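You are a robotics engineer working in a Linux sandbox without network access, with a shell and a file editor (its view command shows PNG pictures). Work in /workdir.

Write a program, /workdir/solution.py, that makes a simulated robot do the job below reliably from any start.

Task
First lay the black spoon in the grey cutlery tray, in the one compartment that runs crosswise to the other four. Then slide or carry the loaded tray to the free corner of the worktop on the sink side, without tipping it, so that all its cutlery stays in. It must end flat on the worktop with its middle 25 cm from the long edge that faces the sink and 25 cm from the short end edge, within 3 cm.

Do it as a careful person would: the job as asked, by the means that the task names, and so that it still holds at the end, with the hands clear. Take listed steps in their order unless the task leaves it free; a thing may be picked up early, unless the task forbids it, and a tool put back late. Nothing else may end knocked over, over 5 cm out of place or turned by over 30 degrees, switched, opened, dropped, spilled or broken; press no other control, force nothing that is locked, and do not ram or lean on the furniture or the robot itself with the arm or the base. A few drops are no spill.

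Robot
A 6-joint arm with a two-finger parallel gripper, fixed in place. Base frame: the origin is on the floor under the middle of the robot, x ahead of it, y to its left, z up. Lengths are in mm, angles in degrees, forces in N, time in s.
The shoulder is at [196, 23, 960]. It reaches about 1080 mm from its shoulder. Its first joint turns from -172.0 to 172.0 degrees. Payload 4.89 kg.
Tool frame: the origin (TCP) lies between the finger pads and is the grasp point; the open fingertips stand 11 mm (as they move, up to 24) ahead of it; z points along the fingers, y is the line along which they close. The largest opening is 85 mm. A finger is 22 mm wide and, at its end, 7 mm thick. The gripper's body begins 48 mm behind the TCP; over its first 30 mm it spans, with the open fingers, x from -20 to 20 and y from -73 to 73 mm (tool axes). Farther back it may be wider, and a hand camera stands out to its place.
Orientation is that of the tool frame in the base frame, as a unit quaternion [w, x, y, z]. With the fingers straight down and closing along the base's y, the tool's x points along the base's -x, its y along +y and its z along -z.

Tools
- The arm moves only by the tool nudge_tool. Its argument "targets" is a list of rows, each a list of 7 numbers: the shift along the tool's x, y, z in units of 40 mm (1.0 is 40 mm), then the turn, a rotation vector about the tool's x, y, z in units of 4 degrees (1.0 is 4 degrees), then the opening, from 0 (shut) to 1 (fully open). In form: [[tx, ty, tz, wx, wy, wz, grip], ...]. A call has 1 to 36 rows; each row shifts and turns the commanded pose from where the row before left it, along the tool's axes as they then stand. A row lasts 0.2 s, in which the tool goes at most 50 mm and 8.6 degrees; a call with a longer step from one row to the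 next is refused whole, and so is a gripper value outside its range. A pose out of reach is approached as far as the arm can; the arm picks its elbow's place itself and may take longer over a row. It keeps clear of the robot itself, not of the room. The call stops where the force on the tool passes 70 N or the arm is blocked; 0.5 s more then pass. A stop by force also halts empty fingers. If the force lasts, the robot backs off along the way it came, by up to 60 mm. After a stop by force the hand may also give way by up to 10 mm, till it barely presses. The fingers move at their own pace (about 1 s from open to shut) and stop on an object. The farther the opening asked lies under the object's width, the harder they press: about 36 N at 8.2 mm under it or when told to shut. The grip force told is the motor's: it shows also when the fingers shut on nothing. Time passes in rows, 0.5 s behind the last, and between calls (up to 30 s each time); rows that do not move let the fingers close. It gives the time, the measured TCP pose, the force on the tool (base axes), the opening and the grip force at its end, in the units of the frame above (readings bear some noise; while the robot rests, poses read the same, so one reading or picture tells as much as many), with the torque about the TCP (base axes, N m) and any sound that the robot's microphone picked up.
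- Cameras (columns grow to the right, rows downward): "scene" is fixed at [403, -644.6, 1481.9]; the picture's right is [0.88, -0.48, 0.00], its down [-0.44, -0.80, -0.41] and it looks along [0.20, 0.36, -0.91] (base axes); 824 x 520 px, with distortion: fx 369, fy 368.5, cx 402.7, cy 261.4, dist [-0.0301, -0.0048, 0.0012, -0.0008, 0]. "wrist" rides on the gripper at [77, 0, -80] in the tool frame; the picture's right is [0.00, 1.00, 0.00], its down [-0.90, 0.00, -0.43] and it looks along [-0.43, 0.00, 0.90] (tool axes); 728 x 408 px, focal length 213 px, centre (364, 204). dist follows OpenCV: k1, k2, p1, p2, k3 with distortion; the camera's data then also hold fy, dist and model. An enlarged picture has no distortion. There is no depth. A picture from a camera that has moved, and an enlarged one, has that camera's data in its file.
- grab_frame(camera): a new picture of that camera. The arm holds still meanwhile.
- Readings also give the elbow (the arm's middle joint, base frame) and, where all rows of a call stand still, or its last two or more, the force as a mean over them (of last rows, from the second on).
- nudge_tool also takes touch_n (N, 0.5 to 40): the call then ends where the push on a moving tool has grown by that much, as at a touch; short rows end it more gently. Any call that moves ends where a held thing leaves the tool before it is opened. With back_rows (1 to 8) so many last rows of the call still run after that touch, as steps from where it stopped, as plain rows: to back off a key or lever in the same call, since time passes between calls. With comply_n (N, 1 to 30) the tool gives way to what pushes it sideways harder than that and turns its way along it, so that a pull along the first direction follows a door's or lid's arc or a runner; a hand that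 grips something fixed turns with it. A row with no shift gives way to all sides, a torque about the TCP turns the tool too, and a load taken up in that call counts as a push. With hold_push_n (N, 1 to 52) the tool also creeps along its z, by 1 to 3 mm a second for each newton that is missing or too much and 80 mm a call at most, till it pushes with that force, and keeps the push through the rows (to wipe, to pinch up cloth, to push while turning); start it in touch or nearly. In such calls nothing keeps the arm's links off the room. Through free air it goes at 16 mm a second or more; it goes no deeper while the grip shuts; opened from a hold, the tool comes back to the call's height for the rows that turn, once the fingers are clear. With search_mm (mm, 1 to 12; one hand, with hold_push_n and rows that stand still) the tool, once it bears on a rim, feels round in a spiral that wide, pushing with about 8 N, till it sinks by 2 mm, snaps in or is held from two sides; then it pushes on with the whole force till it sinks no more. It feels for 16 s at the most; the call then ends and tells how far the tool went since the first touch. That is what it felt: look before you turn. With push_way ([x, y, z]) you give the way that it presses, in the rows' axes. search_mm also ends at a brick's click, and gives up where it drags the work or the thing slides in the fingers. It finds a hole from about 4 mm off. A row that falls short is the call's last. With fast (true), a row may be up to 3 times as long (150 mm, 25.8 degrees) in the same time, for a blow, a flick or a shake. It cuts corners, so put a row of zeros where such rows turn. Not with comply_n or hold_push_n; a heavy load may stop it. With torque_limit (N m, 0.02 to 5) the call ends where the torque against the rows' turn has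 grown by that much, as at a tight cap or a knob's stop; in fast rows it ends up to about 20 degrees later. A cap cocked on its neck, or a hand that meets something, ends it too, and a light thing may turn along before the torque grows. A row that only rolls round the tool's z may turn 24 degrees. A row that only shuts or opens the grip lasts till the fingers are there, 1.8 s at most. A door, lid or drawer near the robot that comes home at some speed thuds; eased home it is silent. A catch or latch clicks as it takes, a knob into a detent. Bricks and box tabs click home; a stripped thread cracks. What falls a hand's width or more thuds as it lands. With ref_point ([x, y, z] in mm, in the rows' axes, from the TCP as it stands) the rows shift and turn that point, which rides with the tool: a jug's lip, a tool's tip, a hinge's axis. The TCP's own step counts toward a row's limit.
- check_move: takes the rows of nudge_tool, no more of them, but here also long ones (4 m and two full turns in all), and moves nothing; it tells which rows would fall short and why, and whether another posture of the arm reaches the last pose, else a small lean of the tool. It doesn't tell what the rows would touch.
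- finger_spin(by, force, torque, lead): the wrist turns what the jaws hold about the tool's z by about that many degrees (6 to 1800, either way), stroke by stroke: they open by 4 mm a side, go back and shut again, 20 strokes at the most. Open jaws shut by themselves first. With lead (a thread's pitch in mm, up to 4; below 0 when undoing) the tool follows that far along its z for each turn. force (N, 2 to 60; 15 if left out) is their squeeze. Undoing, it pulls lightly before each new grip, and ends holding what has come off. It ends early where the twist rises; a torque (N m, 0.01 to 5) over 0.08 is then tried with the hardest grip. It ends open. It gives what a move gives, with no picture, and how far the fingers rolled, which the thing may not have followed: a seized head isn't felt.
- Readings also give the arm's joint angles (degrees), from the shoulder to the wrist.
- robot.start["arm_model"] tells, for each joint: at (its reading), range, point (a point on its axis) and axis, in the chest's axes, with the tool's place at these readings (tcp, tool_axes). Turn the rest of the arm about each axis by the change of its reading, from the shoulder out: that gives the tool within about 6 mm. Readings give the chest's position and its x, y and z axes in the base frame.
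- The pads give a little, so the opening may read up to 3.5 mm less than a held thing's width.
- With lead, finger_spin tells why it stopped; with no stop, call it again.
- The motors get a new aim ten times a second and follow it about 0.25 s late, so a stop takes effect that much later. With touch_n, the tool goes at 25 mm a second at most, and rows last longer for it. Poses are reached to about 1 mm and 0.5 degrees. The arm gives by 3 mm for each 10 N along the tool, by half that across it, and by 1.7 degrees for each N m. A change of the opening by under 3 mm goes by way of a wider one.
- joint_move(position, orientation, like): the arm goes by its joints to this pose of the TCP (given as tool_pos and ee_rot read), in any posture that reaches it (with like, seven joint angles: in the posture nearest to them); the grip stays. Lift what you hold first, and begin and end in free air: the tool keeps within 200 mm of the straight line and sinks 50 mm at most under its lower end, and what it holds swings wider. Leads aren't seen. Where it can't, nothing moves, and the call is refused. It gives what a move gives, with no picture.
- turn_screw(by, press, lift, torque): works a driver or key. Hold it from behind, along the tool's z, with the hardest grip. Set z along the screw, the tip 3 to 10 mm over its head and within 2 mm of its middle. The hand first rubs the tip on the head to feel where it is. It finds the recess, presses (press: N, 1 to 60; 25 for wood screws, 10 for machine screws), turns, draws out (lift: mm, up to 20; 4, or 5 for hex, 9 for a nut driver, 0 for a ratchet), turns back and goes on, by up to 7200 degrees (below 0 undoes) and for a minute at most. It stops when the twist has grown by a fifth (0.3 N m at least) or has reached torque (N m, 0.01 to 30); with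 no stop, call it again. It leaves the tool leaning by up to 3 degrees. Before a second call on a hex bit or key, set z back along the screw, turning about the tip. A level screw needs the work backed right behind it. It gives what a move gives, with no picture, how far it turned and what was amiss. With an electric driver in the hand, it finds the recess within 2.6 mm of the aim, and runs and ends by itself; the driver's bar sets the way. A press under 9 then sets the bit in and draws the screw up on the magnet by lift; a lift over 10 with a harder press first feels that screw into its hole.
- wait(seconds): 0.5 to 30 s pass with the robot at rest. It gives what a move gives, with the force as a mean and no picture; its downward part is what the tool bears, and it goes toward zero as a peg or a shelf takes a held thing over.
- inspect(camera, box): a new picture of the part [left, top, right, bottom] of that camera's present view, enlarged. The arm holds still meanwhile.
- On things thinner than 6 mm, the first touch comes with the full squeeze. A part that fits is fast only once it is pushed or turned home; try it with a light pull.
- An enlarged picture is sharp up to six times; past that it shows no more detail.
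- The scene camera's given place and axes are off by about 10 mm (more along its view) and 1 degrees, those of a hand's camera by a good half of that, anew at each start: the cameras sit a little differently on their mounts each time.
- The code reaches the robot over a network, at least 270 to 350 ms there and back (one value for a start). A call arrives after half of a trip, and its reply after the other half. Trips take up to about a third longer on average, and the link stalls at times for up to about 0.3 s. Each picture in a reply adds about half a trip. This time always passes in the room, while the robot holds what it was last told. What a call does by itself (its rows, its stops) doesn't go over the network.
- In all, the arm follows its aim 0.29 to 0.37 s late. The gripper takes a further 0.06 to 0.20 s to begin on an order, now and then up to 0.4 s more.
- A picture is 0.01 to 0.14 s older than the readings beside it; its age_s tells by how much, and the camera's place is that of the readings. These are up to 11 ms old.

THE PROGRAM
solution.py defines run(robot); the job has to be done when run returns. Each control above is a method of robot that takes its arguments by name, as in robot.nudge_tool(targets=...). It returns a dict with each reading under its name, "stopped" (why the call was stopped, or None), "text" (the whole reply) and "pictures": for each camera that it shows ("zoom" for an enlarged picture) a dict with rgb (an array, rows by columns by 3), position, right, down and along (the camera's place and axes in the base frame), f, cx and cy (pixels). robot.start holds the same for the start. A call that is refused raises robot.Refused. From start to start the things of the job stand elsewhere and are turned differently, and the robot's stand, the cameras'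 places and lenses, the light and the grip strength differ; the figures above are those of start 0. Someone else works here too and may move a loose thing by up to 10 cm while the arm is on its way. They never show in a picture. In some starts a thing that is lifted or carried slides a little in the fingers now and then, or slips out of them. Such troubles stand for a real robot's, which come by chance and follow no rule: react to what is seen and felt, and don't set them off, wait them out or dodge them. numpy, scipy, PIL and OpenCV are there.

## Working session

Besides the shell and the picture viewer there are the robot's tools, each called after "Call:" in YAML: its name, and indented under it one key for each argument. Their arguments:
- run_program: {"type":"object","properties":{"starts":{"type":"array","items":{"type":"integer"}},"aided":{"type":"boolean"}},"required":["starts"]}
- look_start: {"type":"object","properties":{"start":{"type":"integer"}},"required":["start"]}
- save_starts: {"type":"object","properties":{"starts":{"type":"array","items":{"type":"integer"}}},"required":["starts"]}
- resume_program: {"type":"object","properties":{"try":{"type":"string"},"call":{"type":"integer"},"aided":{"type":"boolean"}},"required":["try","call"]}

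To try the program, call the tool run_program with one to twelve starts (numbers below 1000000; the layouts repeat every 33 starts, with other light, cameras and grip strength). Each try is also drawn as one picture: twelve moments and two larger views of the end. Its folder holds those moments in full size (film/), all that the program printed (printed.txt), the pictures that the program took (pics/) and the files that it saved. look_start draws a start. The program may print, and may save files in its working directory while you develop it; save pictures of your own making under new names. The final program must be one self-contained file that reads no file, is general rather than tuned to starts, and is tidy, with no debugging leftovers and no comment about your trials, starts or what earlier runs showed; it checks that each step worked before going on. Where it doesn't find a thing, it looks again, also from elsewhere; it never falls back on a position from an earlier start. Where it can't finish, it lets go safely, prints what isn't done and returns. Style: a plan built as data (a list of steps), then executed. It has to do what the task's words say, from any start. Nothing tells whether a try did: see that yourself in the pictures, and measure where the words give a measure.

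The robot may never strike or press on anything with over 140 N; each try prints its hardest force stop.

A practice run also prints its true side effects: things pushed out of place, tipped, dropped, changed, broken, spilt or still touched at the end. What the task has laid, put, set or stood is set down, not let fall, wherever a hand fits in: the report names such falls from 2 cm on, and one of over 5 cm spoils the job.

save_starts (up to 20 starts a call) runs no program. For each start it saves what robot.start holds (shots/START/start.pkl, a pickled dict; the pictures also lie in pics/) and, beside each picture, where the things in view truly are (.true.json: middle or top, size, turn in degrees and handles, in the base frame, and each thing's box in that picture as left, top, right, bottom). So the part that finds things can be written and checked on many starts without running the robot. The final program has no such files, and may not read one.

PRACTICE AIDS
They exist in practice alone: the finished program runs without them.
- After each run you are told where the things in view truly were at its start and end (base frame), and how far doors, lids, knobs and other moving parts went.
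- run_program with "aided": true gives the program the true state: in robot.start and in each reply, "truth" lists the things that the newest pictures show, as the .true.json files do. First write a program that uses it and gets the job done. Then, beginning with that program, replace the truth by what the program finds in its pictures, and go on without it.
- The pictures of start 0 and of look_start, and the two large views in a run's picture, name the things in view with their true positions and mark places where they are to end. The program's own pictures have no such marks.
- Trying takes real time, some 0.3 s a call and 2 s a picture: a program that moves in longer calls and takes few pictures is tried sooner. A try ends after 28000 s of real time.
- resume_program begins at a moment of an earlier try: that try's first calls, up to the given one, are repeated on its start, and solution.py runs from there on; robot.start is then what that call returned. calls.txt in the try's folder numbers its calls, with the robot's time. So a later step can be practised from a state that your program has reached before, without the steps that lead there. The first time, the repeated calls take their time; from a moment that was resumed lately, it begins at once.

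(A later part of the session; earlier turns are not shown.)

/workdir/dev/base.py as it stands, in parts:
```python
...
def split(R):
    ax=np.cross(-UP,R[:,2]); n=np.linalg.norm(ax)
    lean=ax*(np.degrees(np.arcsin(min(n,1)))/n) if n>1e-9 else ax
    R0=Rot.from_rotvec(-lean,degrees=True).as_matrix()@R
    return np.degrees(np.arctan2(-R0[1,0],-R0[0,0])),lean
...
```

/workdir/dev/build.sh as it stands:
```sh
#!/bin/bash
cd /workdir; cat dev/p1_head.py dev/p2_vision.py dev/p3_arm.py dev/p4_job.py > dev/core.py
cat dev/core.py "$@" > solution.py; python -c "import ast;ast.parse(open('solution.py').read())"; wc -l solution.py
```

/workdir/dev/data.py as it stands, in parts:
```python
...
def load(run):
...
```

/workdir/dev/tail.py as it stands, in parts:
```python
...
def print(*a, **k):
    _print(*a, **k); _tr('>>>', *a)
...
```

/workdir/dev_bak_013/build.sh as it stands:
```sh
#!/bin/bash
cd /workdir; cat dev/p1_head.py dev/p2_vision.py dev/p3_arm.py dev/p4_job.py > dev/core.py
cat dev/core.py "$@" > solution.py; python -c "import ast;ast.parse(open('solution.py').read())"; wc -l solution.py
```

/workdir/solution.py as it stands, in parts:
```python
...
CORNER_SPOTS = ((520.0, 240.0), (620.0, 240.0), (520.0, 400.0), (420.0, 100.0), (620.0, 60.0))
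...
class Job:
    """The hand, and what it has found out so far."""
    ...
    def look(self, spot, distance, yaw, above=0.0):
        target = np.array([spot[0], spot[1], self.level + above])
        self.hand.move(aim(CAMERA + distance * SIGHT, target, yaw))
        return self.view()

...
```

```bash
cd /workdir; dev/build.sh; python - <<'E'
import ast,re,collections
src=open('solution.py').read()
t=ast.parse(src)
defs=set()
for n in ast.walk(t):
    if isinstance(n,(ast.FunctionDef,ast.ClassDef)): defs.add(n.name)
    elif isinstance(n,ast.Name) and isinstance(n.ctx,ast.Store): defs.add(n.id)
    elif isinstance(n,ast.alias): defs.add(n.asname or n.name)
    elif isinstance(n,ast.arg): defs.add(n.arg)
c=collections.Counter(re.findall(r'[A-Za-z_][A-Za-z_0-9]*',src))
print([d for d in defs if c[d]<2])
print(max(len(l) for l in src.splitlines()))
E
```

```text
999 solution.py
['run']
100
```

Call:
run_program:
  starts: [100,101,102,103,104,105,106,107,108,109,110]

```text
start 100: the program ran to its end; ended at 284 s after 113 calls; force stops 0; side effects: none; picture: runs/018_start100/film.png
truly, at the start (base frame, mm): black spoon middle [599.0, -540.0, 925.0], turned -46.0 degrees; tray top [589.0, -390.0, 918.0], turned 180.0 degrees; cutlery tray middle [589.0, -252.0, 939.0], turned 180.0 degrees; peninsula worktop top [765.0, -370.0, 914.0], turned 180.0 degrees
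truly, at the end (base frame, mm): black spoon middle [596.0, 7.0, 929.0], turned 1.0 degrees; tray top [597.0, 8.0, 918.0], turned -180.0 degrees; cutlery tray middle [597.0, 146.0, 939.0], turned -180.0 degrees; peninsula worktop top [765.0, -370.0, 914.0], turned 180.0 degrees; fork middle [578.0, 179.0, 929.0], turned 90.0 degrees; dessert spoon middle [630.0, 179.0, 927.0], turned 90.0 degrees; fork middle [546.0, 179.0, 929.0], turned 90.0 degrees; kitchen scale tare button middle [904.0, 191.0, 933.0], slid to -0.0 (shut 0.0, open 2.0); plastic board middle [990.0, -80.0, 919.0], turned -88.0 degrees
truly, parts that move: kitchen scale tare button slides from 0 (shut) to 2 (open) mm: -0 at the start, -0 to -0 on the way, -0 at the end
Could not carry the spoon to the tray: stopped in row 7: the held thing left the tool; the commanded pose is now the measured one
Could not carry the spoon to the tray: stopped in row 7: the held thing left the tool; the commanded pose is now the measured one
The tray's middle is 248 mm from the long edge and 252 mm from the end edge.
Done: the spoon lies in the crosswise compartment and the tray stands at the corner.

start 101: the program ran to its end; ended at 354 s after 127 calls; force stops 0; side effects: none; picture: runs/018_start101/film.png
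truly, at the start (base frame, mm): black spoon middle [636.0, -588.0, 925.0], turned 63.0 degrees; tray top [518.0, -393.0, 918.0], turned 180.0 degrees; cutlery tray middle [518.0, -255.0, 939.0], turned 180.0 degrees; peninsula worktop top [715.0, -370.0, 914.0], turned 180.0 degrees; dessert spoon middle [552.0, -222.0, 927.0], turned 90.0 degrees; fork middle [500.0, -222.0, 929.0], turned 90.0 degrees; fork middle [468.0, -222.0, 929.0], turned 90.0 degrees
truly, at the end (base frame, mm): black spoon middle [550.0, 11.0, 929.0], turned 0.0 degrees; tray top [550.0, 12.0, 918.0], turned -180.0 degrees; cutlery tray middle [549.0, 150.0, 939.0], turned -180.0 degrees; peninsula worktop top [715.0, -370.0, 914.0], turned 180.0 degrees; dessert spoon middle [583.0, 184.0, 927.0], turned 90.0 degrees; fork middle [531.0, 183.0, 929.0], turned 90.0 degrees; fork middle [499.0, 183.0, 929.0], turned 90.0 degrees; plastic board middle [940.0, -80.0, 919.0], turned -88.0 degrees
truly, parts that move: curry jar flip lid turns from 0 (shut) to 170 (open) degrees: 152 at the start, 152 to 152 on the way, 152 at the end
Could not carry the spoon to the tray: stopped in row 7: the held thing left the tool; the commanded pose is now the measured one
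Could not grip the spoon: the fingers met something on the way down
Could not carry the spoon to the tray: stopped in row 7: the held thing left the tool; the commanded pose is now the measured one
The tray's middle is 248 mm from the long edge and 245 mm from the end edge.
Done: the spoon lies in the crosswise compartment and the tray stands at the corner.

start 102: the program ran to its end; ended at 213 s after 78 calls; force stops 0; side effects: none; picture: runs/018_start102/film.png
truly, at the start (base frame, mm): black spoon middle [507.0, -703.0, 925.0], turned 48.0 degrees; tray top [579.0, -515.0, 918.0], turned 180.0 degrees; cutlery tray middle [579.0, -377.0, 939.0], turned 180.0 degrees; peninsula worktop top [815.0, -470.0, 914.0], turned 180.0 degrees; fork middle [529.0, -344.0, 929.0], turned 90.0 degrees; fork middle [561.0, -344.0, 929.0], turned 90.0 degrees; dessert spoon middle [613.0, -344.0, 927.0], turned 90.0 degrees
truly, at the end (base frame, mm): black spoon middle [650.0, -90.0, 929.0], turned 0.0 degrees; tray top [652.0, -88.0, 918.0], turned -180.0 degrees; cutlery tray middle [651.0, 50.0, 939.0], turned -180.0 degrees; peninsula worktop top [815.0, -470.0, 914.0], turned 180.0 degrees; fork middle [632.0, 83.0, 929.0], turned 90.0 degrees; dessert spoon middle [685.0, 83.0, 927.0], turned 90.0 degrees; fork middle [600.0, 82.0, 929.0], turned 90.0 degrees; kitchen scale tare button middle [954.0, 31.0, 933.0], slid to -0.0 (shut 0.0, open 2.0); plastic board middle [1040.0, -180.0, 919.0], turned -88.0 degrees; kitchen scale middle [1040.0, 86.0, 923.0], turned -90.0 degrees
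truly, parts that move: kitchen scale tare button slides from 0 (shut) to 2 (open) mm: -0 at the start, -0 to -0 on the way, -0 at the end
The tray's middle is 246 mm from the long edge and 249 mm from the end edge.
Done: the spoon lies in the crosswise compartment and the tray stands at the corner.

start 103: the program ran to its end; ended at 190 s after 75 calls; force stops 0; side effects: none; picture: runs/018_start103/film.png
truly, at the start (base frame, mm): black spoon middle [686.0, -694.0, 925.0], turned -6.0 degrees; tray top [663.0, -395.0, 918.0], turned 180.0 degrees; cutlery tray middle [663.0, -257.0, 939.0], turned 180.0 degrees; peninsula worktop top [815.0, -420.0, 914.0], turned 180.0 degrees
truly, at the end (base frame, mm): black spoon middle [647.0, -40.0, 929.0], turned 2.0 degrees; tray top [649.0, -39.0, 918.0], turned -180.0 degrees; cutlery tray middle [649.0, 99.0, 939.0], turned -180.0 degrees; peninsula worktop top [815.0, -420.0, 914.0], turned 180.0 degrees; fork middle [631.0, 132.0, 929.0], turned 90.0 degrees; dessert spoon middle [683.0, 132.0, 927.0], turned 90.0 degrees; fork middle [599.0, 131.0, 929.0], turned 90.0 degrees; kitchen scale tare button middle [1002.0, 115.0, 933.0], slid to -0.0 (shut 0.0, open 2.0); plastic board middle [1040.0, -130.0, 919.0], turned -88.0 degrees
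truly, parts that move: kitchen scale tare button slides from 0 (shut) to 2 (open) mm: -0 at the start, -0 to -0 on the way, -0 at the end
The tray's middle is 249 mm from the long edge and 250 mm from the end edge.
Done: the spoon lies in the crosswise compartment and the tray stands at the corner.

start 104: the program ran to its end; ended at 242 s after 93 calls; force stops 0; side effects: none; picture: runs/018_start104/film.png
truly, at the start (base frame, mm): black spoon middle [408.0, -690.0, 925.0], turned 98.0 degrees; tray top [579.0, -411.0, 918.0], turned 180.0 degrees; cutlery tray middle [579.0, -273.0, 939.0], turned 180.0 degrees; peninsula worktop top [765.0, -420.0, 914.0], turned 180.0 degrees; dessert spoon middle [613.0, -240.0, 927.0], turned 90.0 degrees; fork middle [561.0, -240.0, 929.0], turned 90.0 degrees; fork middle [529.0, -240.0, 929.0], turned 90.0 degrees; kitchen scale tare button middle [904.0, 159.0, 933.0], slid to -0.0 (shut 0.0, open 2.0)
truly, at the end (base frame, mm): black spoon middle [596.0, -42.0, 929.0], turned 179.0 degrees; tray top [598.0, -38.0, 918.0], turned 180.0 degrees; cutlery tray middle [599.0, 100.0, 939.0], turned 180.0 degrees; peninsula worktop top [765.0, -420.0, 914.0], turned 180.0 degrees; fork middle [581.0, 133.0, 929.0], turned 90.0 degrees; dessert spoon middle [633.0, 132.0, 927.0], turned 90.0 degrees; fork middle [549.0, 133.0, 929.0], turned 90.0 degrees; plastic board middle [990.0, -130.0, 919.0], turned -88.0 degrees
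truly, parts that move: kitchen scale tare button slides from 0 (shut) to 2 (open) mm: -0 at the start, -0 to -0 on the way, -0 at the end
Could not grip the spoon: the spoon does not show where it was
The tray's middle is 249 mm from the long edge and 249 mm from the end edge.
Done: the spoon lies in the crosswise compartment and the tray stands at the corner.

start 105: the program ran to its end; ended at 228 s after 90 calls; force stops 0; side effects: none; picture: runs/018_start105/film.png
truly, at the start (base frame, mm): black spoon middle [514.0, -595.0, 925.0], turned 174.0 degrees; tray top [664.0, -362.0, 918.0], turned 180.0 degrees; cutlery tray middle [664.0, -224.0, 939.0], turned 180.0 degrees; peninsula worktop top [765.0, -370.0, 914.0], turned 180.0 degrees
truly, at the end (base frame, mm): black spoon middle [595.0, 7.0, 929.0], turned -178.0 degrees; tray top [598.0, 13.0, 918.0], turned -180.0 degrees; cutlery tray middle [598.0, 151.0, 939.0], turned -180.0 degrees; peninsula worktop top [765.0, -370.0, 914.0], turned 180.0 degrees; fork middle [580.0, 184.0, 929.0], turned 90.0 degrees; dessert spoon middle [631.0, 184.0, 927.0], turned 90.0 degrees; fork middle [548.0, 184.0, 929.0], turned 90.0 degrees; plastic board middle [990.0, -80.0, 919.0], turned -88.0 degrees; kitchen scale tare button middle [974.0, 165.0, 933.0], slid to -0.0 (shut 0.0, open 2.0)
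truly, parts that move: kitchen scale tare button slides from 0 (shut) to 2 (open) mm: -0 at the start, -0 to -0 on the way, -0 at the end
Could not grip the spoon: the spoon does not show where it was
The tray's middle is 248 mm from the long edge and 248 mm from the end edge.
Done: the spoon lies in the crosswise compartment and the tray stands at the corner.

start 106: the program ran to its end; ended at 4 s after 3 calls; force stops 0; side effects: none; picture: runs/018_start106/film.png
truly, at the start (base frame, mm): black spoon middle [495.0, -768.0, 925.0], turned 14.0 degrees; tray top [440.0, -612.0, 918.0], turned 180.0 degrees; cutlery tray middle [440.0, -474.0, 939.0], turned 180.0 degrees; peninsula worktop top [715.0, -420.0, 914.0], turned 180.0 degrees
truly, at the end (base frame, mm): black spoon middle [495.0, -768.0, 925.0], turned 14.0 degrees; tray top [440.0, -612.0, 918.0], turned 180.0 degrees; cutlery tray middle [440.0, -474.0, 939.0], turned 180.0 degrees; peninsula worktop top [715.0, -420.0, 914.0], turned 180.0 degrees
Could not find the worktop's free corner: the arm fell 855 mm short
Could not find the worktop's free corner: the arm fell 855 mm short
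Could not find the worktop's free corner: the arm fell 855 mm short
Not done: find the worktop's free corner; feel the worktop's height; find the tray; calibrate the hand camera; measure the corner; measure the tray; find the spoon; choose a grip on the spoon; draw the spoon clear of the wall; grip the spoon; carry the spoon to the tray; lay the spoon in the compartment; see the spoon in the compartment; look at the tray again; grip the tray; slide the tray to the corner; see the tray in its place; see the spoon still in the compartment

start 107: the program ran to its end; ended at 209 s after 78 calls; force stops 0; side effects: none; picture: runs/018_start107/film.png
truly, at the start (base frame, mm): black spoon middle [540.0, -731.0, 925.0], turned 53.0 degrees; tray top [557.0, -402.0, 918.0], turned 180.0 degrees; cutlery tray middle [557.0, -264.0, 939.0], turned 180.0 degrees; peninsula worktop top [765.0, -420.0, 914.0], turned 180.0 degrees
truly, at the end (base frame, mm): black spoon middle [598.0, -38.0, 929.0], turned 0.0 degrees; tray top [598.0, -38.0, 918.0], turned 180.0 degrees; cutlery tray middle [599.0, 100.0, 939.0], turned 180.0 degrees; peninsula worktop top [765.0, -420.0, 914.0], turned 180.0 degrees; fork middle [581.0, 133.0, 929.0], turned 90.0 degrees; dessert spoon middle [633.0, 133.0, 927.0], turned 90.0 degrees; fork middle [549.0, 133.0, 929.0], turned 90.0 degrees; plastic board middle [990.0, -130.0, 919.0], turned -88.0 degrees
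truly, parts that move: kitchen scale tare button slides from 0 (shut) to 2 (open) mm: -0 at the start, -0 to -0 on the way, -0 at the end
The tray's middle is 249 mm from the long edge and 248 mm from the end edge.
Done: the spoon lies in the crosswise compartment and the tray stands at the corner.

start 108: the program ran to its end; ended at 287 s after 112 calls; force stops 0; side effects: none; picture: runs/018_start108/film.png
truly, at the start (base frame, mm): black spoon middle [546.0, -526.0, 925.0], turned -162.0 degrees; tray top [564.0, -338.0, 918.0], turned 180.0 degrees; cutlery tray middle [564.0, -200.0, 939.0], turned 180.0 degrees; peninsula worktop top [715.0, -370.0, 914.0], turned 180.0 degrees; fork middle [514.0, -167.0, 929.0], turned 90.0 degrees; fork middle [546.0, -167.0, 929.0], turned 90.0 degrees; dessert spoon middle [598.0, -167.0, 927.0], turned 90.0 degrees
truly, at the end (base frame, mm): black spoon middle [551.0, 12.0, 929.0], turned -179.0 degrees; tray top [551.0, 13.0, 918.0], turned 180.0 degrees; cutlery tray middle [551.0, 151.0, 939.0], turned 180.0 degrees; peninsula worktop top [715.0, -370.0, 914.0], turned 180.0 degrees; fork middle [533.0, 184.0, 929.0], turned 90.0 degrees; dessert spoon middle [586.0, 184.0, 927.0], turned 90.0 degrees; fork middle [501.0, 184.0, 929.0], turned 90.0 degrees; kitchen scale tare button middle [895.0, 165.0, 933.0], slid to -0.0 (shut 0.0, open 2.0); plastic board middle [940.0, -80.0, 919.0], turned -88.0 degrees
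truly, parts that move: curry jar flip lid turns from 0 (shut) to 170 (open) degrees: 152 at the start, 152 to 152 on the way, 152 at the end; kitchen scale tare button slides from 0 (shut) to 2 (open) mm: -0 at the start, -0 to -0 on the way, -0 at the end
Could not grip the spoon: the spoon does not show where it was
Could not carry the spoon to the tray: stopped in row 6: the held thing left the tool; the commanded pose is now the measured one
The tray's middle is 250 mm from the long edge and 249 mm from the end edge.
Done: the spoon lies in the crosswise compartment and the tray stands at the corner.

start 109: the program ran to its end; ended at 216 s after 80 calls; force stops 0; side effects: none; picture: runs/018_start109/film.png
truly, at the start (base frame, mm): black spoon middle [650.0, -639.0, 925.0], turned -160.0 degrees; tray top [669.0, -515.0, 918.0], turned 180.0 degrees; cutlery tray middle [669.0, -377.0, 939.0], turned 180.0 degrees; peninsula worktop top [715.0, -470.0, 914.0], turned 180.0 degrees; kitchen scale tare button middle [854.0, 103.0, 933.0], slid to -0.0 (shut 0.0, open 2.0)
truly, at the end (base frame, mm): black spoon middle [541.0, -89.0, 929.0], turned 179.0 degrees; tray top [544.0, -90.0, 918.0], turned 180.0 degrees; cutlery tray middle [545.0, 48.0, 939.0], turned 180.0 degrees; peninsula worktop top [715.0, -470.0, 914.0], turned 180.0 degrees; fork middle [527.0, 81.0, 929.0], turned 90.0 degrees; dessert spoon middle [579.0, 81.0, 927.0], turned 90.0 degrees; fork middle [495.0, 82.0, 929.0], turned 90.0 degrees; kitchen scale tare button middle [854.0, 103.0, 933.0], slid to -0.0 (shut 0.0, open 2.0); plastic board middle [940.0, -180.0, 919.0], turned -88.0 degrees
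truly, parts that move: kitchen scale tare button slides from 0 (shut) to 2 (open) mm: -0 at the start, -0 to -0 on the way, -0 at the end; curry jar inner flap turns from 0 (shut) to 110 (open) degrees: -0 at the start, -0 to -0 on the way, -0 at the end; curry jar flip lid turns from 0 (shut) to 170 (open) degrees: 152 at the start, 152 to 152 on the way, 152 at the end
The tray's middle is 247 mm from the long edge and 250 mm from the end edge.
Done: the spoon lies in the crosswise compartment and the tray stands at the corner.

start 110: the program ran to its end; ended at 251 s after 96 calls; force stops 0; side effects: none; picture: runs/018_start110/film.png
truly, at the start (base frame, mm): black spoon middle [405.0, -763.0, 925.0], turned -92.0 degrees; tray top [613.0, -531.0, 918.0], turned 180.0 degrees; cutlery tray middle [613.0, -393.0, 939.0], turned 180.0 degrees; peninsula worktop top [765.0, -470.0, 914.0], turned 180.0 degrees; fork middle [563.0, -360.0, 929.0], turned 90.0 degrees; fork middle [595.0, -360.0, 929.0], turned 90.0 degrees; dessert spoon middle [647.0, -360.0, 927.0], turned 90.0 degrees
truly, at the end (base frame, mm): black spoon middle [598.0, -95.0, 929.0], turned -180.0 degrees; tray top [599.0, -92.0, 918.0], turned 180.0 degrees; cutlery tray middle [599.0, 46.0, 939.0], turned 180.0 degrees; peninsula worktop top [765.0, -470.0, 914.0], turned 180.0 degrees; dessert spoon middle [633.0, 79.0, 927.0], turned 90.0 degrees; fork middle [581.0, 79.0, 929.0], turned 90.0 degrees; fork middle [549.0, 79.0, 929.0], turned 90.0 degrees; kitchen scale tare button middle [829.0, 65.0, 933.0], slid to -0.0 (shut 0.0, open 2.0); kitchen scale middle [915.0, 120.0, 923.0], turned -90.0 degrees; plastic board middle [990.0, -180.0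, 919.0], turned -88.0 degrees
truly, parts that move: kitchen scale tare button slides from 0 (shut) to 2 (open) mm: -0 at the start, -0 to -0 on the way, -0 at the end
Could not carry the spoon to the tray: stopped in row 7: the held thing left the tool; the commanded pose is now the measured one
The tray's middle is 250 mm from the long edge and 251 mm from the end edge.
Done: the spoon lies in the crosswise compartment and the tray stands at the corner.
```

```bash
cd /workdir/runs/018_start106; ls . pics film; cat calls.txt | cut -c1-1500
```

```text
.:
calls.txt
film
film.png
pics
printed.txt
solution.py

film:
00_0s.png
01_0s.png
02_0s.png
03_0s.png
04_0s.png
05_0s.png
06_4s.png
07_4s.png
08_4s.png
09_4s.png
10_4s.png
11_4s.png

pics:
000_scene.json
000_scene.png
000_wrist.json
000_wrist.png
1 1.1 s nudge_tool
2 2.2 s nudge_tool
3 3.4 s nudge_tool
```

View /workdir/runs/018_start106/film.png

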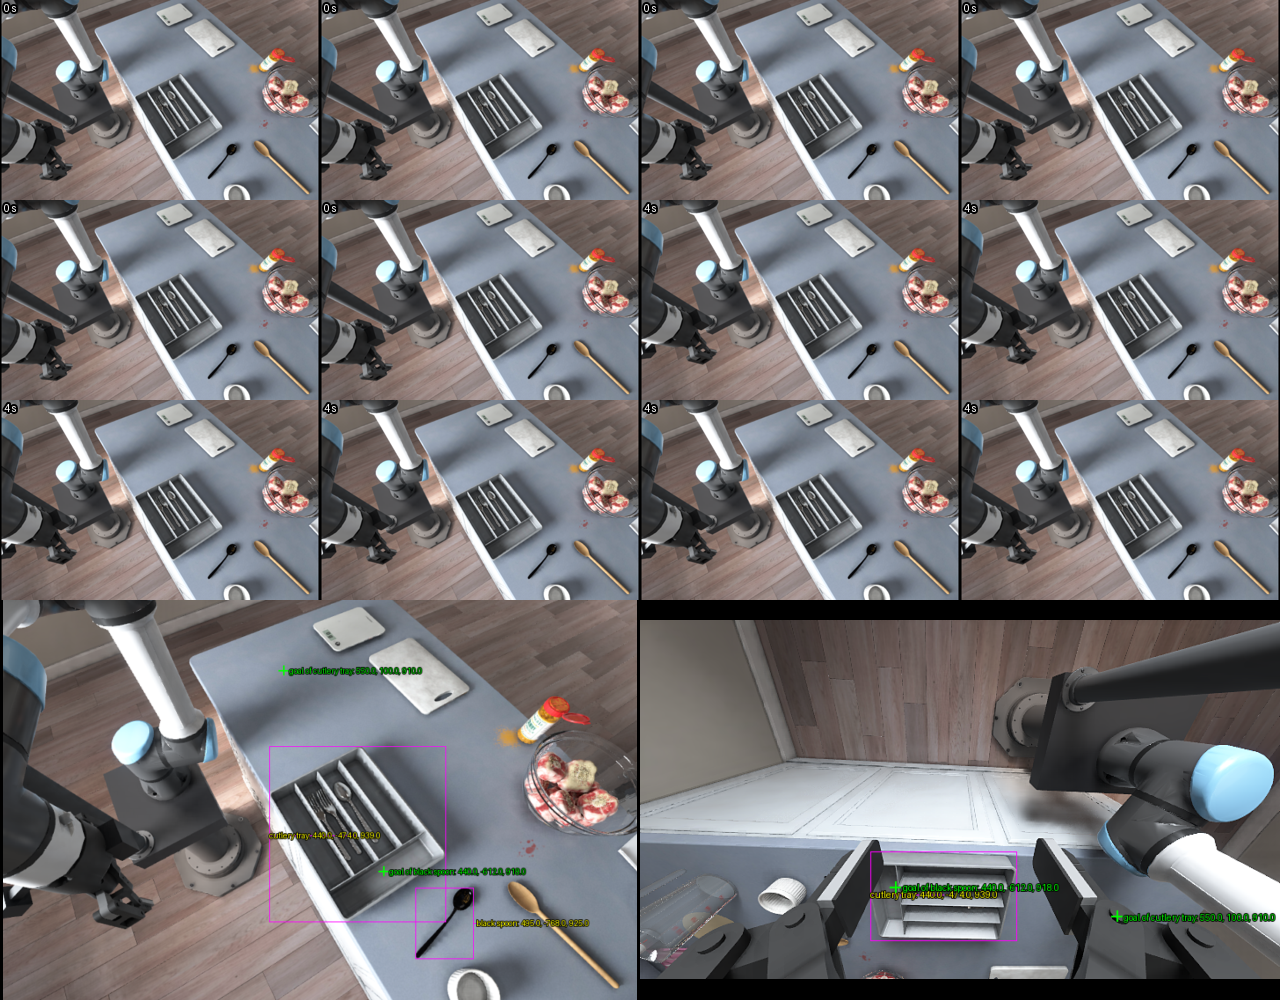

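Call:
save_starts:
  starts: [106]

```text
shots/106: start.pkl, pics/000_scene.true.json, pics/000_wrist.true.json
```

```bash
cd /workdir; python - <<'E'
import pickle,glob,numpy as np
for d in sorted(glob.glob('shots/*'), key=lambda s:int(s.split('/')[1])):
    s=pickle.load(open(d+'/start.pkl','rb'))
    print(d, s['tool_pos'], s['ee_rot'], s.get('joint angles') or s.get('joint_angles'), np.round(s['pictures']['scene']['position']))
print(s.keys())
print(s['text'])
print(s['arm_model'])
E
```

```text
shots/0 [279.5, -486.1, 1146.3] [0.0, 0.0, 1.0, 0.0] [-80.3, 3.3, 0.0, 86.2, 89.4, 90.0, -80.2] [ 403. -645. 1482.]
shots/1 [273.7, -400.6, 1176.3] [0.0, 0.0, 1.0, 0.0] [-79.1, -7.6, 0.0, 92.2, 84.6, 90.0, -79.1] [ 398. -645. 1482.]
shots/2 [542.1, -142.4, 1161.9] [0.001, 0.001, 1.0, 0.0] [-31.9, -1.0, 0.0, 88.2, 87.3, 90.0, -31.9] [  62. -645. 1488.]
shots/3 [528.0, 84.0, 1158.8] [0.0, 0.0, 1.0, 0.0] [-6.2, -4.8, 0.0, 92.3, 87.5, 90.0, -6.2] [ 223. -643. 1643.]
shots/4 [502.0, -249.8, 1225.7] [0.0, 0.0, 1.0, 0.0] [-44.8, 0.9, 0.0, 76.9, 77.8, 90.0, -44.8] [ 229. -646. 1644.]
shots/5 [392.1, -400.2, 1168.2] [0.0, 0.0, 1.0, 0.0] [-65.2, 1.5, 0.0, 84.7, 86.3, 90.0, -65.2] [  52. -643. 1482.]
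shots/6 [529.0, -185.4, 1172.4] [0.0, 0.0, 1.0, 0.0] [-37.0, -0.6, 0.0, 86.3, 85.7, 90.0, -37.0] [ 230. -646. 1645.]
shots/7 [37.4, -526.6, 1148.2] [0.0, 0.0, 1.0, 0.0] [-107.1, 2.4, 0.0, 86.8, 89.2, 90.0, -107.1] [ 398. -645. 1642.]
shots/8 [439.5, -347.6, 1197.7] [0.0, 0.0, 1.0, 0.0] [-57.5, 1.2, 0.0, 80.8, 82.0, 90.0, -57.5] [  60. -495. 1485.]
shots/9 [500.8, -145.6, 1243.2] [0.0, 0.0, 1.0, 0.0] [-35.1, -4.6, 0.0, 79.6, 75.0, 90.0, -35.1] [  48. -641. 1644.]
shots/10 [157.4, -447.3, 1244.9] [0.0, 0.0, 1.0, 0.0] [-94.7, -5.4, 0.0, 80.1, 74.7, 90.0, -94.7] [ 397. -644. 1482.]
shots/11 [521.5, -183.8, 1176.2] [0.0, 0.0, 1.0, 0.0] [-37.3, -1.7, 0.0, 86.8, 85.2, 90.0, -37.3] [ 226. -498. 1482.]
shots/12 [395.5, -396.7, 1160.8] [0.0, 0.0, 1.0, 0.0] [-64.7, 1.4, 0.0, 85.9, 87.4, 90.0, -64.7] [ 226. -643. 1484.]
shots/13 [314.0, -449.1, 1193.2] [0.0, 0.0, 1.0, 0.0] [-75.5, 1.3, 0.0, 81.3, 82.6, 90.0, -75.5] [ 406. -645. 1483.]
shots/14 [539.6, -152.1, 1171.6] [0.001, 0.001, 1.0, 0.0] [-33.0, -0.9, 0.0, 86.7, 85.9, 90.0, -33.0] [ 401. -642. 1483.]
shots/15 [402.2, -261.9, 1149.0] [0.0, 0.0, 1.0, 0.0] [-55.5, -11.1, 0.0, 99.1, 88.0, 90.0, -55.5] [  58. -494. 1485.]
shots/16 [98.5, -463.9, 1210.6] [0.0, 0.0, 1.0, 0.0] [-102.0, -5.4, 0.0, 85.2, 79.8, 90.0, -102.0] [ 223. -643. 1481.]
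shots/17 [289.5, -375.9, 1232.6] [0.0, 0.0, 1.0, 0.0] [-76.3, -8.2, 0.0, 84.4, 76.1, 90.0, -76.3] [ 400. -496. 1481.]
shots/18 [542.3, -141.7, 1178.5] [0.001, 0.001, 1.0, 0.0] [-31.8, -0.8, 0.0, 85.6, 84.9, 90.0, -31.8] [  56. -642. 1484.]
shots/19 [472.7, -301.0, 1200.8] [0.0, 0.0, 1.0, 0.0] [-51.3, 0.7, 0.0, 80.8, 81.5, 90.0, -51.3] [ 222.  488. 1486.]
shots/20 [497.7, 100.5, 1156.0] [0.001, 0.001, 1.0, 0.0] [-4.4, -8.5, 0.0, 96.0, 87.5, 90.0, -4.4] [  58. -642. 1486.]
shots/21 [575.3, -38.5, 1141.2] [0.0, 0.0, 1.0, 0.0] [-19.3, 0.9, 0.0, 89.3, 90.2, 90.0, -19.3] [  61. -497. 1486.]
shots/22 [497.0, -13.7, 1213.7] [0.0, 0.0, 1.0, 0.0] [-19.6, -9.2, 0.0, 88.0, 78.8, 90.0, -19.6] [ 229. -492. 1637.]
shots/23 [322.9, -315.4, 1140.5] [0.0, 0.0, 1.0, 0.0] [-69.2, -14.1, 0.0, 102.6, 88.5, 90.0, -69.2] [ 403. -643. 1643.]
shots/24 [541.8, 141.9, 1206.3] [0.0, 0.0, 1.0, 0.0] [1.0, -0.4, 0.0, 81.1, 80.7, 90.0, 1.0] [ 409. -644. 1485.]
shots/25 [481.6, -286.6, 1218.3] [0.0, 0.0, 1.0, 0.0] [-49.4, 1.0, 0.0, 78.0, 78.9, 90.0, -49.4] [ 224. -644. 1643.]
shots/26 [537.7, -9.5, 1212.2] [0.0, 0.0, 1.0, 0.0] [-17.4, -3.7, 0.0, 83.3, 79.7, 90.0, -17.4] [  49.  640. 1644.]
shots/27 [546.3, -125.8, 1172.9] [0.0, 0.001, 1.0, 0.0] [-30.0, -0.9, 0.0, 86.6, 85.7, 90.0, -29.9] [ 223. -641. 1644.]
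shots/28 [588.8, 120.7, 1171.0] [0.0, 0.0, 1.0, 0.0] [-1.4, 4.7, 0.0, 81.0, 85.7, 90.0, -1.4] [ 410. -497. 1644.]
shots/29 [210.1, -425.4, 1229.9] [0.0, 0.0, 1.0, 0.0] [-87.8, -6.9, 0.0, 83.6, 76.8, 90.0, -87.8] [ 396. -646. 1642.]
shots/30 [403.5, -389.1, 1201.9] [0.0, 0.0, 1.0, 0.0] [-63.5, 1.9, 0.0, 79.4, 81.3, 90.0, -63.5] [  60. -645. 1485.]
shots/31 [281.1, -474.6, 1158.8] [0.0, 0.0, 1.0, 0.0] [-79.9, 1.9, 0.0, 85.7, 87.7, 90.0, -79.9] [ 400. -643. 1482.]
shots/32 [468.9, -307.3, 1189.1] [0.0, 0.0, 1.0, 0.0] [-52.1, 0.6, 0.0, 82.6, 83.2, 90.0, -52.1] [ 216.  490. 1645.]
shots/106 [23.6, -473.7, 1218.4] [0.0, 0.0, 1.0, 0.0] [-110.8, -3.9, 0.0, 82.7, 78.8, 90.0, -110.8] [ 223. -645. 1642.]
dict_keys(['stopped', 'text', 't', 'tool_pos', 'ee_rot', 'contact_force', 'wrist_torque', 'width', 'gripper_force', 'joint angles', 'elbow', 'chest position', 'chest axes', 'pictures', 'arm_model'])
t: 0.0
tool_pos: [23.6, -473.7, 1218.4]
ee_rot: [0.0, 0.0, 1.0, 0.0]
contact_force: [-0.5, 0.1, 0.2]
wrist_torque: [-0.04, -0.03, 0.0]
width: 85.3
gripper_force: 0.1
joint angles: [-110.8, -3.9, 0.0, 82.7, 78.8, 90.0, -110.8]
elbow: [73.6, 21.6, 1385.4]
chest position: [-0.0, -0.1, 960.0]
chest axes: [[1.0, 0.0, 0.0], [0.0, 1.0, 0.0], [0.0, 0.0, 1.0]]
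{'at': [-110.78, -3.9, 0.0, 82.68, 78.82, 90.0, -110.79], 'range': [[-170.0, 170.0], [-95.0, 112.0], [0.0, 0.0], [2.0, 164.0], [-66.0, 273.0], [-170.0, 170.0], [-175.0, 175.0]], 'point': [[60.0, 0.0, 0.0], [189.0, -48.9, 0.0], [189.0, -48.9, 0.0], [76.8, 24.6, 424.0], [-59.6, -334.9, 500.3], [59.2, -380.0, 500.3], [23.7, -473.6, 400.4]], 'axis': [[0.0, 0.0, 1.0], [0.935, -0.3547, 0.0], [0.0, 0.0, 0.0], [0.935, -0.3547, 0.0], [-0.935, 0.3547, 0.0], [0.3547, 0.935, -0.0007], [-0.0003, -0.0006, -1.0]], 'slides': [False, False, False, False, False, False, False], 'tcp': [23.6, -473.6, 258.3], 'tool_axes': [[-1.0, -0.0002, 0.0003], [-0.0002, 1.0, -0.0006], [-0.0003, -0.0006, -1.0]]}
```

```bash
cd /workdir; cat dev/probe.py; cat > dev/probe2.py <<'E'


def run(robot):
    job = Job(robot)
    send = robot.nudge_tool
    class R:
        start = robot.start; Refused = robot.Refused
        def nudge_tool(self, targets, **o):
            c = robot.check_move(targets=targets)
            print('CHECK', {k: v for k, v in c.items() if k not in ('pictures',)})
            r = robot.nudge_tool(targets=targets, **o)
            print('MOVE', len(targets), np.round(targets[0], 2), r['text'])
            return r
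        def grab_frame(self, **k): return robot.grab_frame(**k)
    job = Job(R())
    try:
        job.look(CORNER_SPOTS[0], 460.0, 90.0)
    except Setback as e:
        print(e)
E
cp solution.py dev/clean_018.py; dev/build.sh dev/probe2.py
```

```text
def run(robot):
    h=Hand(robot); h.opening=0.0
    print(robot.start['tool_pos'],robot.start['contact_force'],robot.start['wrist_torque'])
    a=h.pose.axes
    for i in range(12):
        st=h.send([[*(np.array([0,4.,0])@a/40),0,0,0]]*3,touch_n=14.)
        r=h.readings; print(r['tool_pos'],r['contact_force'],r['wrist_torque'],st and st[:50])
1018 solution.py
```

Call:
resume_program:
  try: "018_start106"
  call: 0

```text
refused: call: 1 to 3 in that try
```

View /workdir/runs/018_start106/pics/000_scene.png

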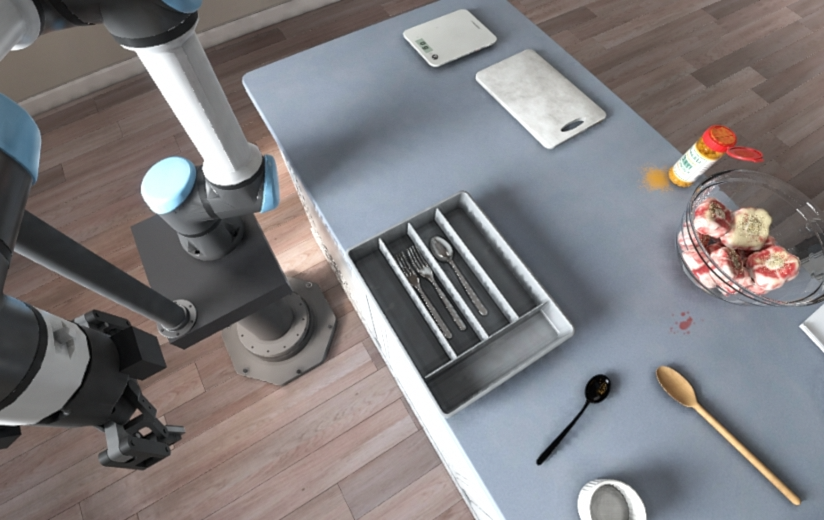

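Call:
resume_program:
  try: "018_start106"
  call: 1

```text
start 106: the program ran to its end; ended at 3 s after 2 calls; force stops 0; side effects: none; picture: runs/020_start106/film.png
truly, at the start (base frame, mm): black spoon middle [495.0, -768.0, 925.0], turned 14.0 degrees; tray top [440.0, -612.0, 918.0], turned 180.0 degrees; cutlery tray middle [440.0, -474.0, 939.0], turned 180.0 degrees; peninsula worktop top [715.0, -420.0, 914.0], turned 180.0 degrees
truly, at the end (base frame, mm): black spoon middle [495.0, -768.0, 925.0], turned 14.0 degrees; tray top [440.0, -612.0, 918.0], turned 180.0 degrees; cutlery tray middle [440.0, -474.0, 939.0], turned 180.0 degrees; peninsula worktop top [715.0, -420.0, 914.0], turned 180.0 degrees
CHECK {'stopped': None, 'text': "would fall short: row 1, 2, 3, 4, 5, 6, 7, 8, 9, 10, 11, 12, 13, 14, 15, 16, 17, 18, 19, 20 (row 1: the arm would meet the robot's body; short by 43.0 mm and 4.0 degrees; another posture of the arm reaches the last pose)", 'would fall short': "row 1, 2, 3, 4, 5, 6, 7, 8, 9, 10, 11, 12, 13, 14, 15, 16, 17, 18, 19, 20 (row 1: the arm would meet the robot's body; short by 43.0 mm and 4.0 degrees; another posture of the arm reaches the last pose)"}
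MOVE 22 [-0.64  0.85 -0.07  0.    0.   -1.08  1.  ] t: 2.5
tool_pos: [43.7, -446.4, 1220.3]
ee_rot: [0.0, -0.028, 1.0, 0.0]
contact_force: [0.1, -0.2, 0.4]
wrist_torque: [-0.01, 0.0, 0.0]
width: 85.3
gripper_force: 0.0
joint angles: [-109.6, -7.8, 0.0, 85.8, 78.0, 90.0, -112.8]
elbow: [86.6, 51.9, 1380.1]
out of reach, approached as far as the arm can: row 1 (row 1: the arm would meet the robot's body; short by 42.0 mm and 4.0 degrees)
joints allow a turn about the tool's z of: [280.0, -60.0]
chest position: [-0.0, -0.1, 960.0]
chest axes: [[1.0, 0.0, 0.0], [0.0, 1.0, 0.0], [0.0, 0.0, 1.0]]
the arm fell 855 mm short
```

Call:
save_starts:
  starts: [2000,2001,2002,2003,2004,2005,2006,2007,2008,2009,2010,2011,2012,2013,2014,2015,2016,2017,2018,2019]

```text
shots/2000: start.pkl, pics/000_scene.true.json, pics/000_wrist.true.json
shots/2001: start.pkl, pics/000_scene.true.json, pics/000_wrist.true.json
shots/2002: start.pkl, pics/000_scene.true.json, pics/000_wrist.true.json
shots/2003: start.pkl, pics/000_scene.true.json, pics/000_wrist.true.json
shots/2004: start.pkl, pics/000_scene.true.json, pics/000_wrist.true.json
shots/2005: start.pkl, pics/000_scene.true.json, pics/000_wrist.true.json
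shots/2006: start.pkl, pics/000_scene.true.json, pics/000_wrist.true.json
shots/2007: start.pkl, pics/000_scene.true.json, pics/000_wrist.true.json
shots/2008: start.pkl, pics/000_scene.true.json, pics/000_wrist.true.json
shots/2009: start.pkl, pics/000_scene.true.json, pics/000_wrist.true.json
shots/2010: start.pkl, pics/000_scene.true.json, pics/000_wrist.true.json
shots/2011: start.pkl, pics/000_scene.true.json, pics/000_wrist.true.json
shots/2012: start.pkl, pics/000_scene.true.json, pics/000_wrist.true.json
shots/2013: start.pkl, pics/000_scene.true.json, pics/000_wrist.true.json
shots/2014: start.pkl, pics/000_scene.true.json, pics/000_wrist.true.json
shots/2015: start.pkl, pics/000_scene.true.json, pics/000_wrist.true.json
shots/2016: start.pkl, pics/000_scene.true.json, pics/000_wrist.true.json
shots/2017: start.pkl, pics/000_scene.true.json, pics/000_wrist.true.json
shots/2018: start.pkl, pics/000_scene.true.json, pics/000_wrist.true.json
shots/2019: start.pkl, pics/000_scene.true.json, pics/000_wrist.true.json
```

Call:
save_starts:
  starts: [2020,2021,2022,2023,2024,2025,2026,2027,2028,2029,2030,2031,2032,2033,2034,2035,2036,2037,2038,2039]

```text
shots/2020: start.pkl, pics/000_scene.true.json, pics/000_wrist.true.json
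shots/2021: start.pkl, pics/000_scene.true.json, pics/000_wrist.true.json
shots/2022: start.pkl, pics/000_scene.true.json, pics/000_wrist.true.json
shots/2023: start.pkl, pics/000_scene.true.json, pics/000_wrist.true.json
shots/2024: start.pkl, pics/000_scene.true.json, pics/000_wrist.true.json
shots/2025: start.pkl, pics/000_scene.true.json, pics/000_wrist.true.json
shots/2026: start.pkl, pics/000_scene.true.json, pics/000_wrist.true.json
shots/2027: start.pkl, pics/000_scene.true.json, pics/000_wrist.true.json
shots/2028: start.pkl, pics/000_scene.true.json, pics/000_wrist.true.json
shots/2029: start.pkl, pics/000_scene.true.json, pics/000_wrist.true.json
shots/2030: start.pkl, pics/000_scene.true.json, pics/000_wrist.true.json
shots/2031: start.pkl, pics/000_scene.true.json, pics/000_wrist.true.json
shots/2032: start.pkl, pics/000_scene.true.json, pics/000_wrist.true.json
shots/2033: start.pkl, pics/000_scene.true.json, pics/000_wrist.true.json
shots/2034: start.pkl, pics/000_scene.true.json, pics/000_wrist.true.json
shots/2035: start.pkl, pics/000_scene.true.json, pics/000_wrist.true.json
shots/2036: start.pkl, pics/000_scene.true.json, pics/000_wrist.true.json
shots/2037: start.pkl, pics/000_scene.true.json, pics/000_wrist.true.json
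shots/2038: start.pkl, pics/000_scene.true.json, pics/000_wrist.true.json
shots/2039: start.pkl, pics/000_scene.true.json, pics/000_wrist.true.json
```

Call:
save_starts:
  starts: [2040,2041,2042,2043,2044,2045,2046,2047,2048,2049,2050,2051,2052,2053,2054,2055,2056,2057,2058,2059]

```text
shots/2040: start.pkl, pics/000_scene.true.json, pics/000_wrist.true.json
shots/2041: start.pkl, pics/000_scene.true.json, pics/000_wrist.true.json
shots/2042: start.pkl, pics/000_scene.true.json, pics/000_wrist.true.json
shots/2043: start.pkl, pics/000_scene.true.json, pics/000_wrist.true.json
shots/2044: start.pkl, pics/000_scene.true.json, pics/000_wrist.true.json
shots/2045: start.pkl, pics/000_scene.true.json, pics/000_wrist.true.json
shots/2046: start.pkl, pics/000_scene.true.json, pics/000_wrist.true.json
shots/2047: start.pkl, pics/000_scene.true.json, pics/000_wrist.true.json
shots/2048: start.pkl, pics/000_scene.true.json, pics/000_wrist.true.json
shots/2049: start.pkl, pics/000_scene.true.json, pics/000_wrist.true.json
shots/2050: start.pkl, pics/000_scene.true.json, pics/000_wrist.true.json
shots/2051: start.pkl, pics/000_scene.true.json, pics/000_wrist.true.json
shots/2052: start.pkl, pics/000_scene.true.json, pics/000_wrist.true.json
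shots/2053: start.pkl, pics/000_scene.true.json, pics/000_wrist.true.json
shots/2054: start.pkl, pics/000_scene.true.json, pics/000_wrist.true.json
shots/2055: start.pkl, pics/000_scene.true.json, pics/000_wrist.true.json
shots/2056: start.pkl, pics/000_scene.true.json, pics/000_wrist.true.json
shots/2057: start.pkl, pics/000_scene.true.json, pics/000_wrist.true.json
shots/2058: start.pkl, pics/000_scene.true.json, pics/000_wrist.true.json
shots/2059: start.pkl, pics/000_scene.true.json, pics/000_wrist.true.json
```

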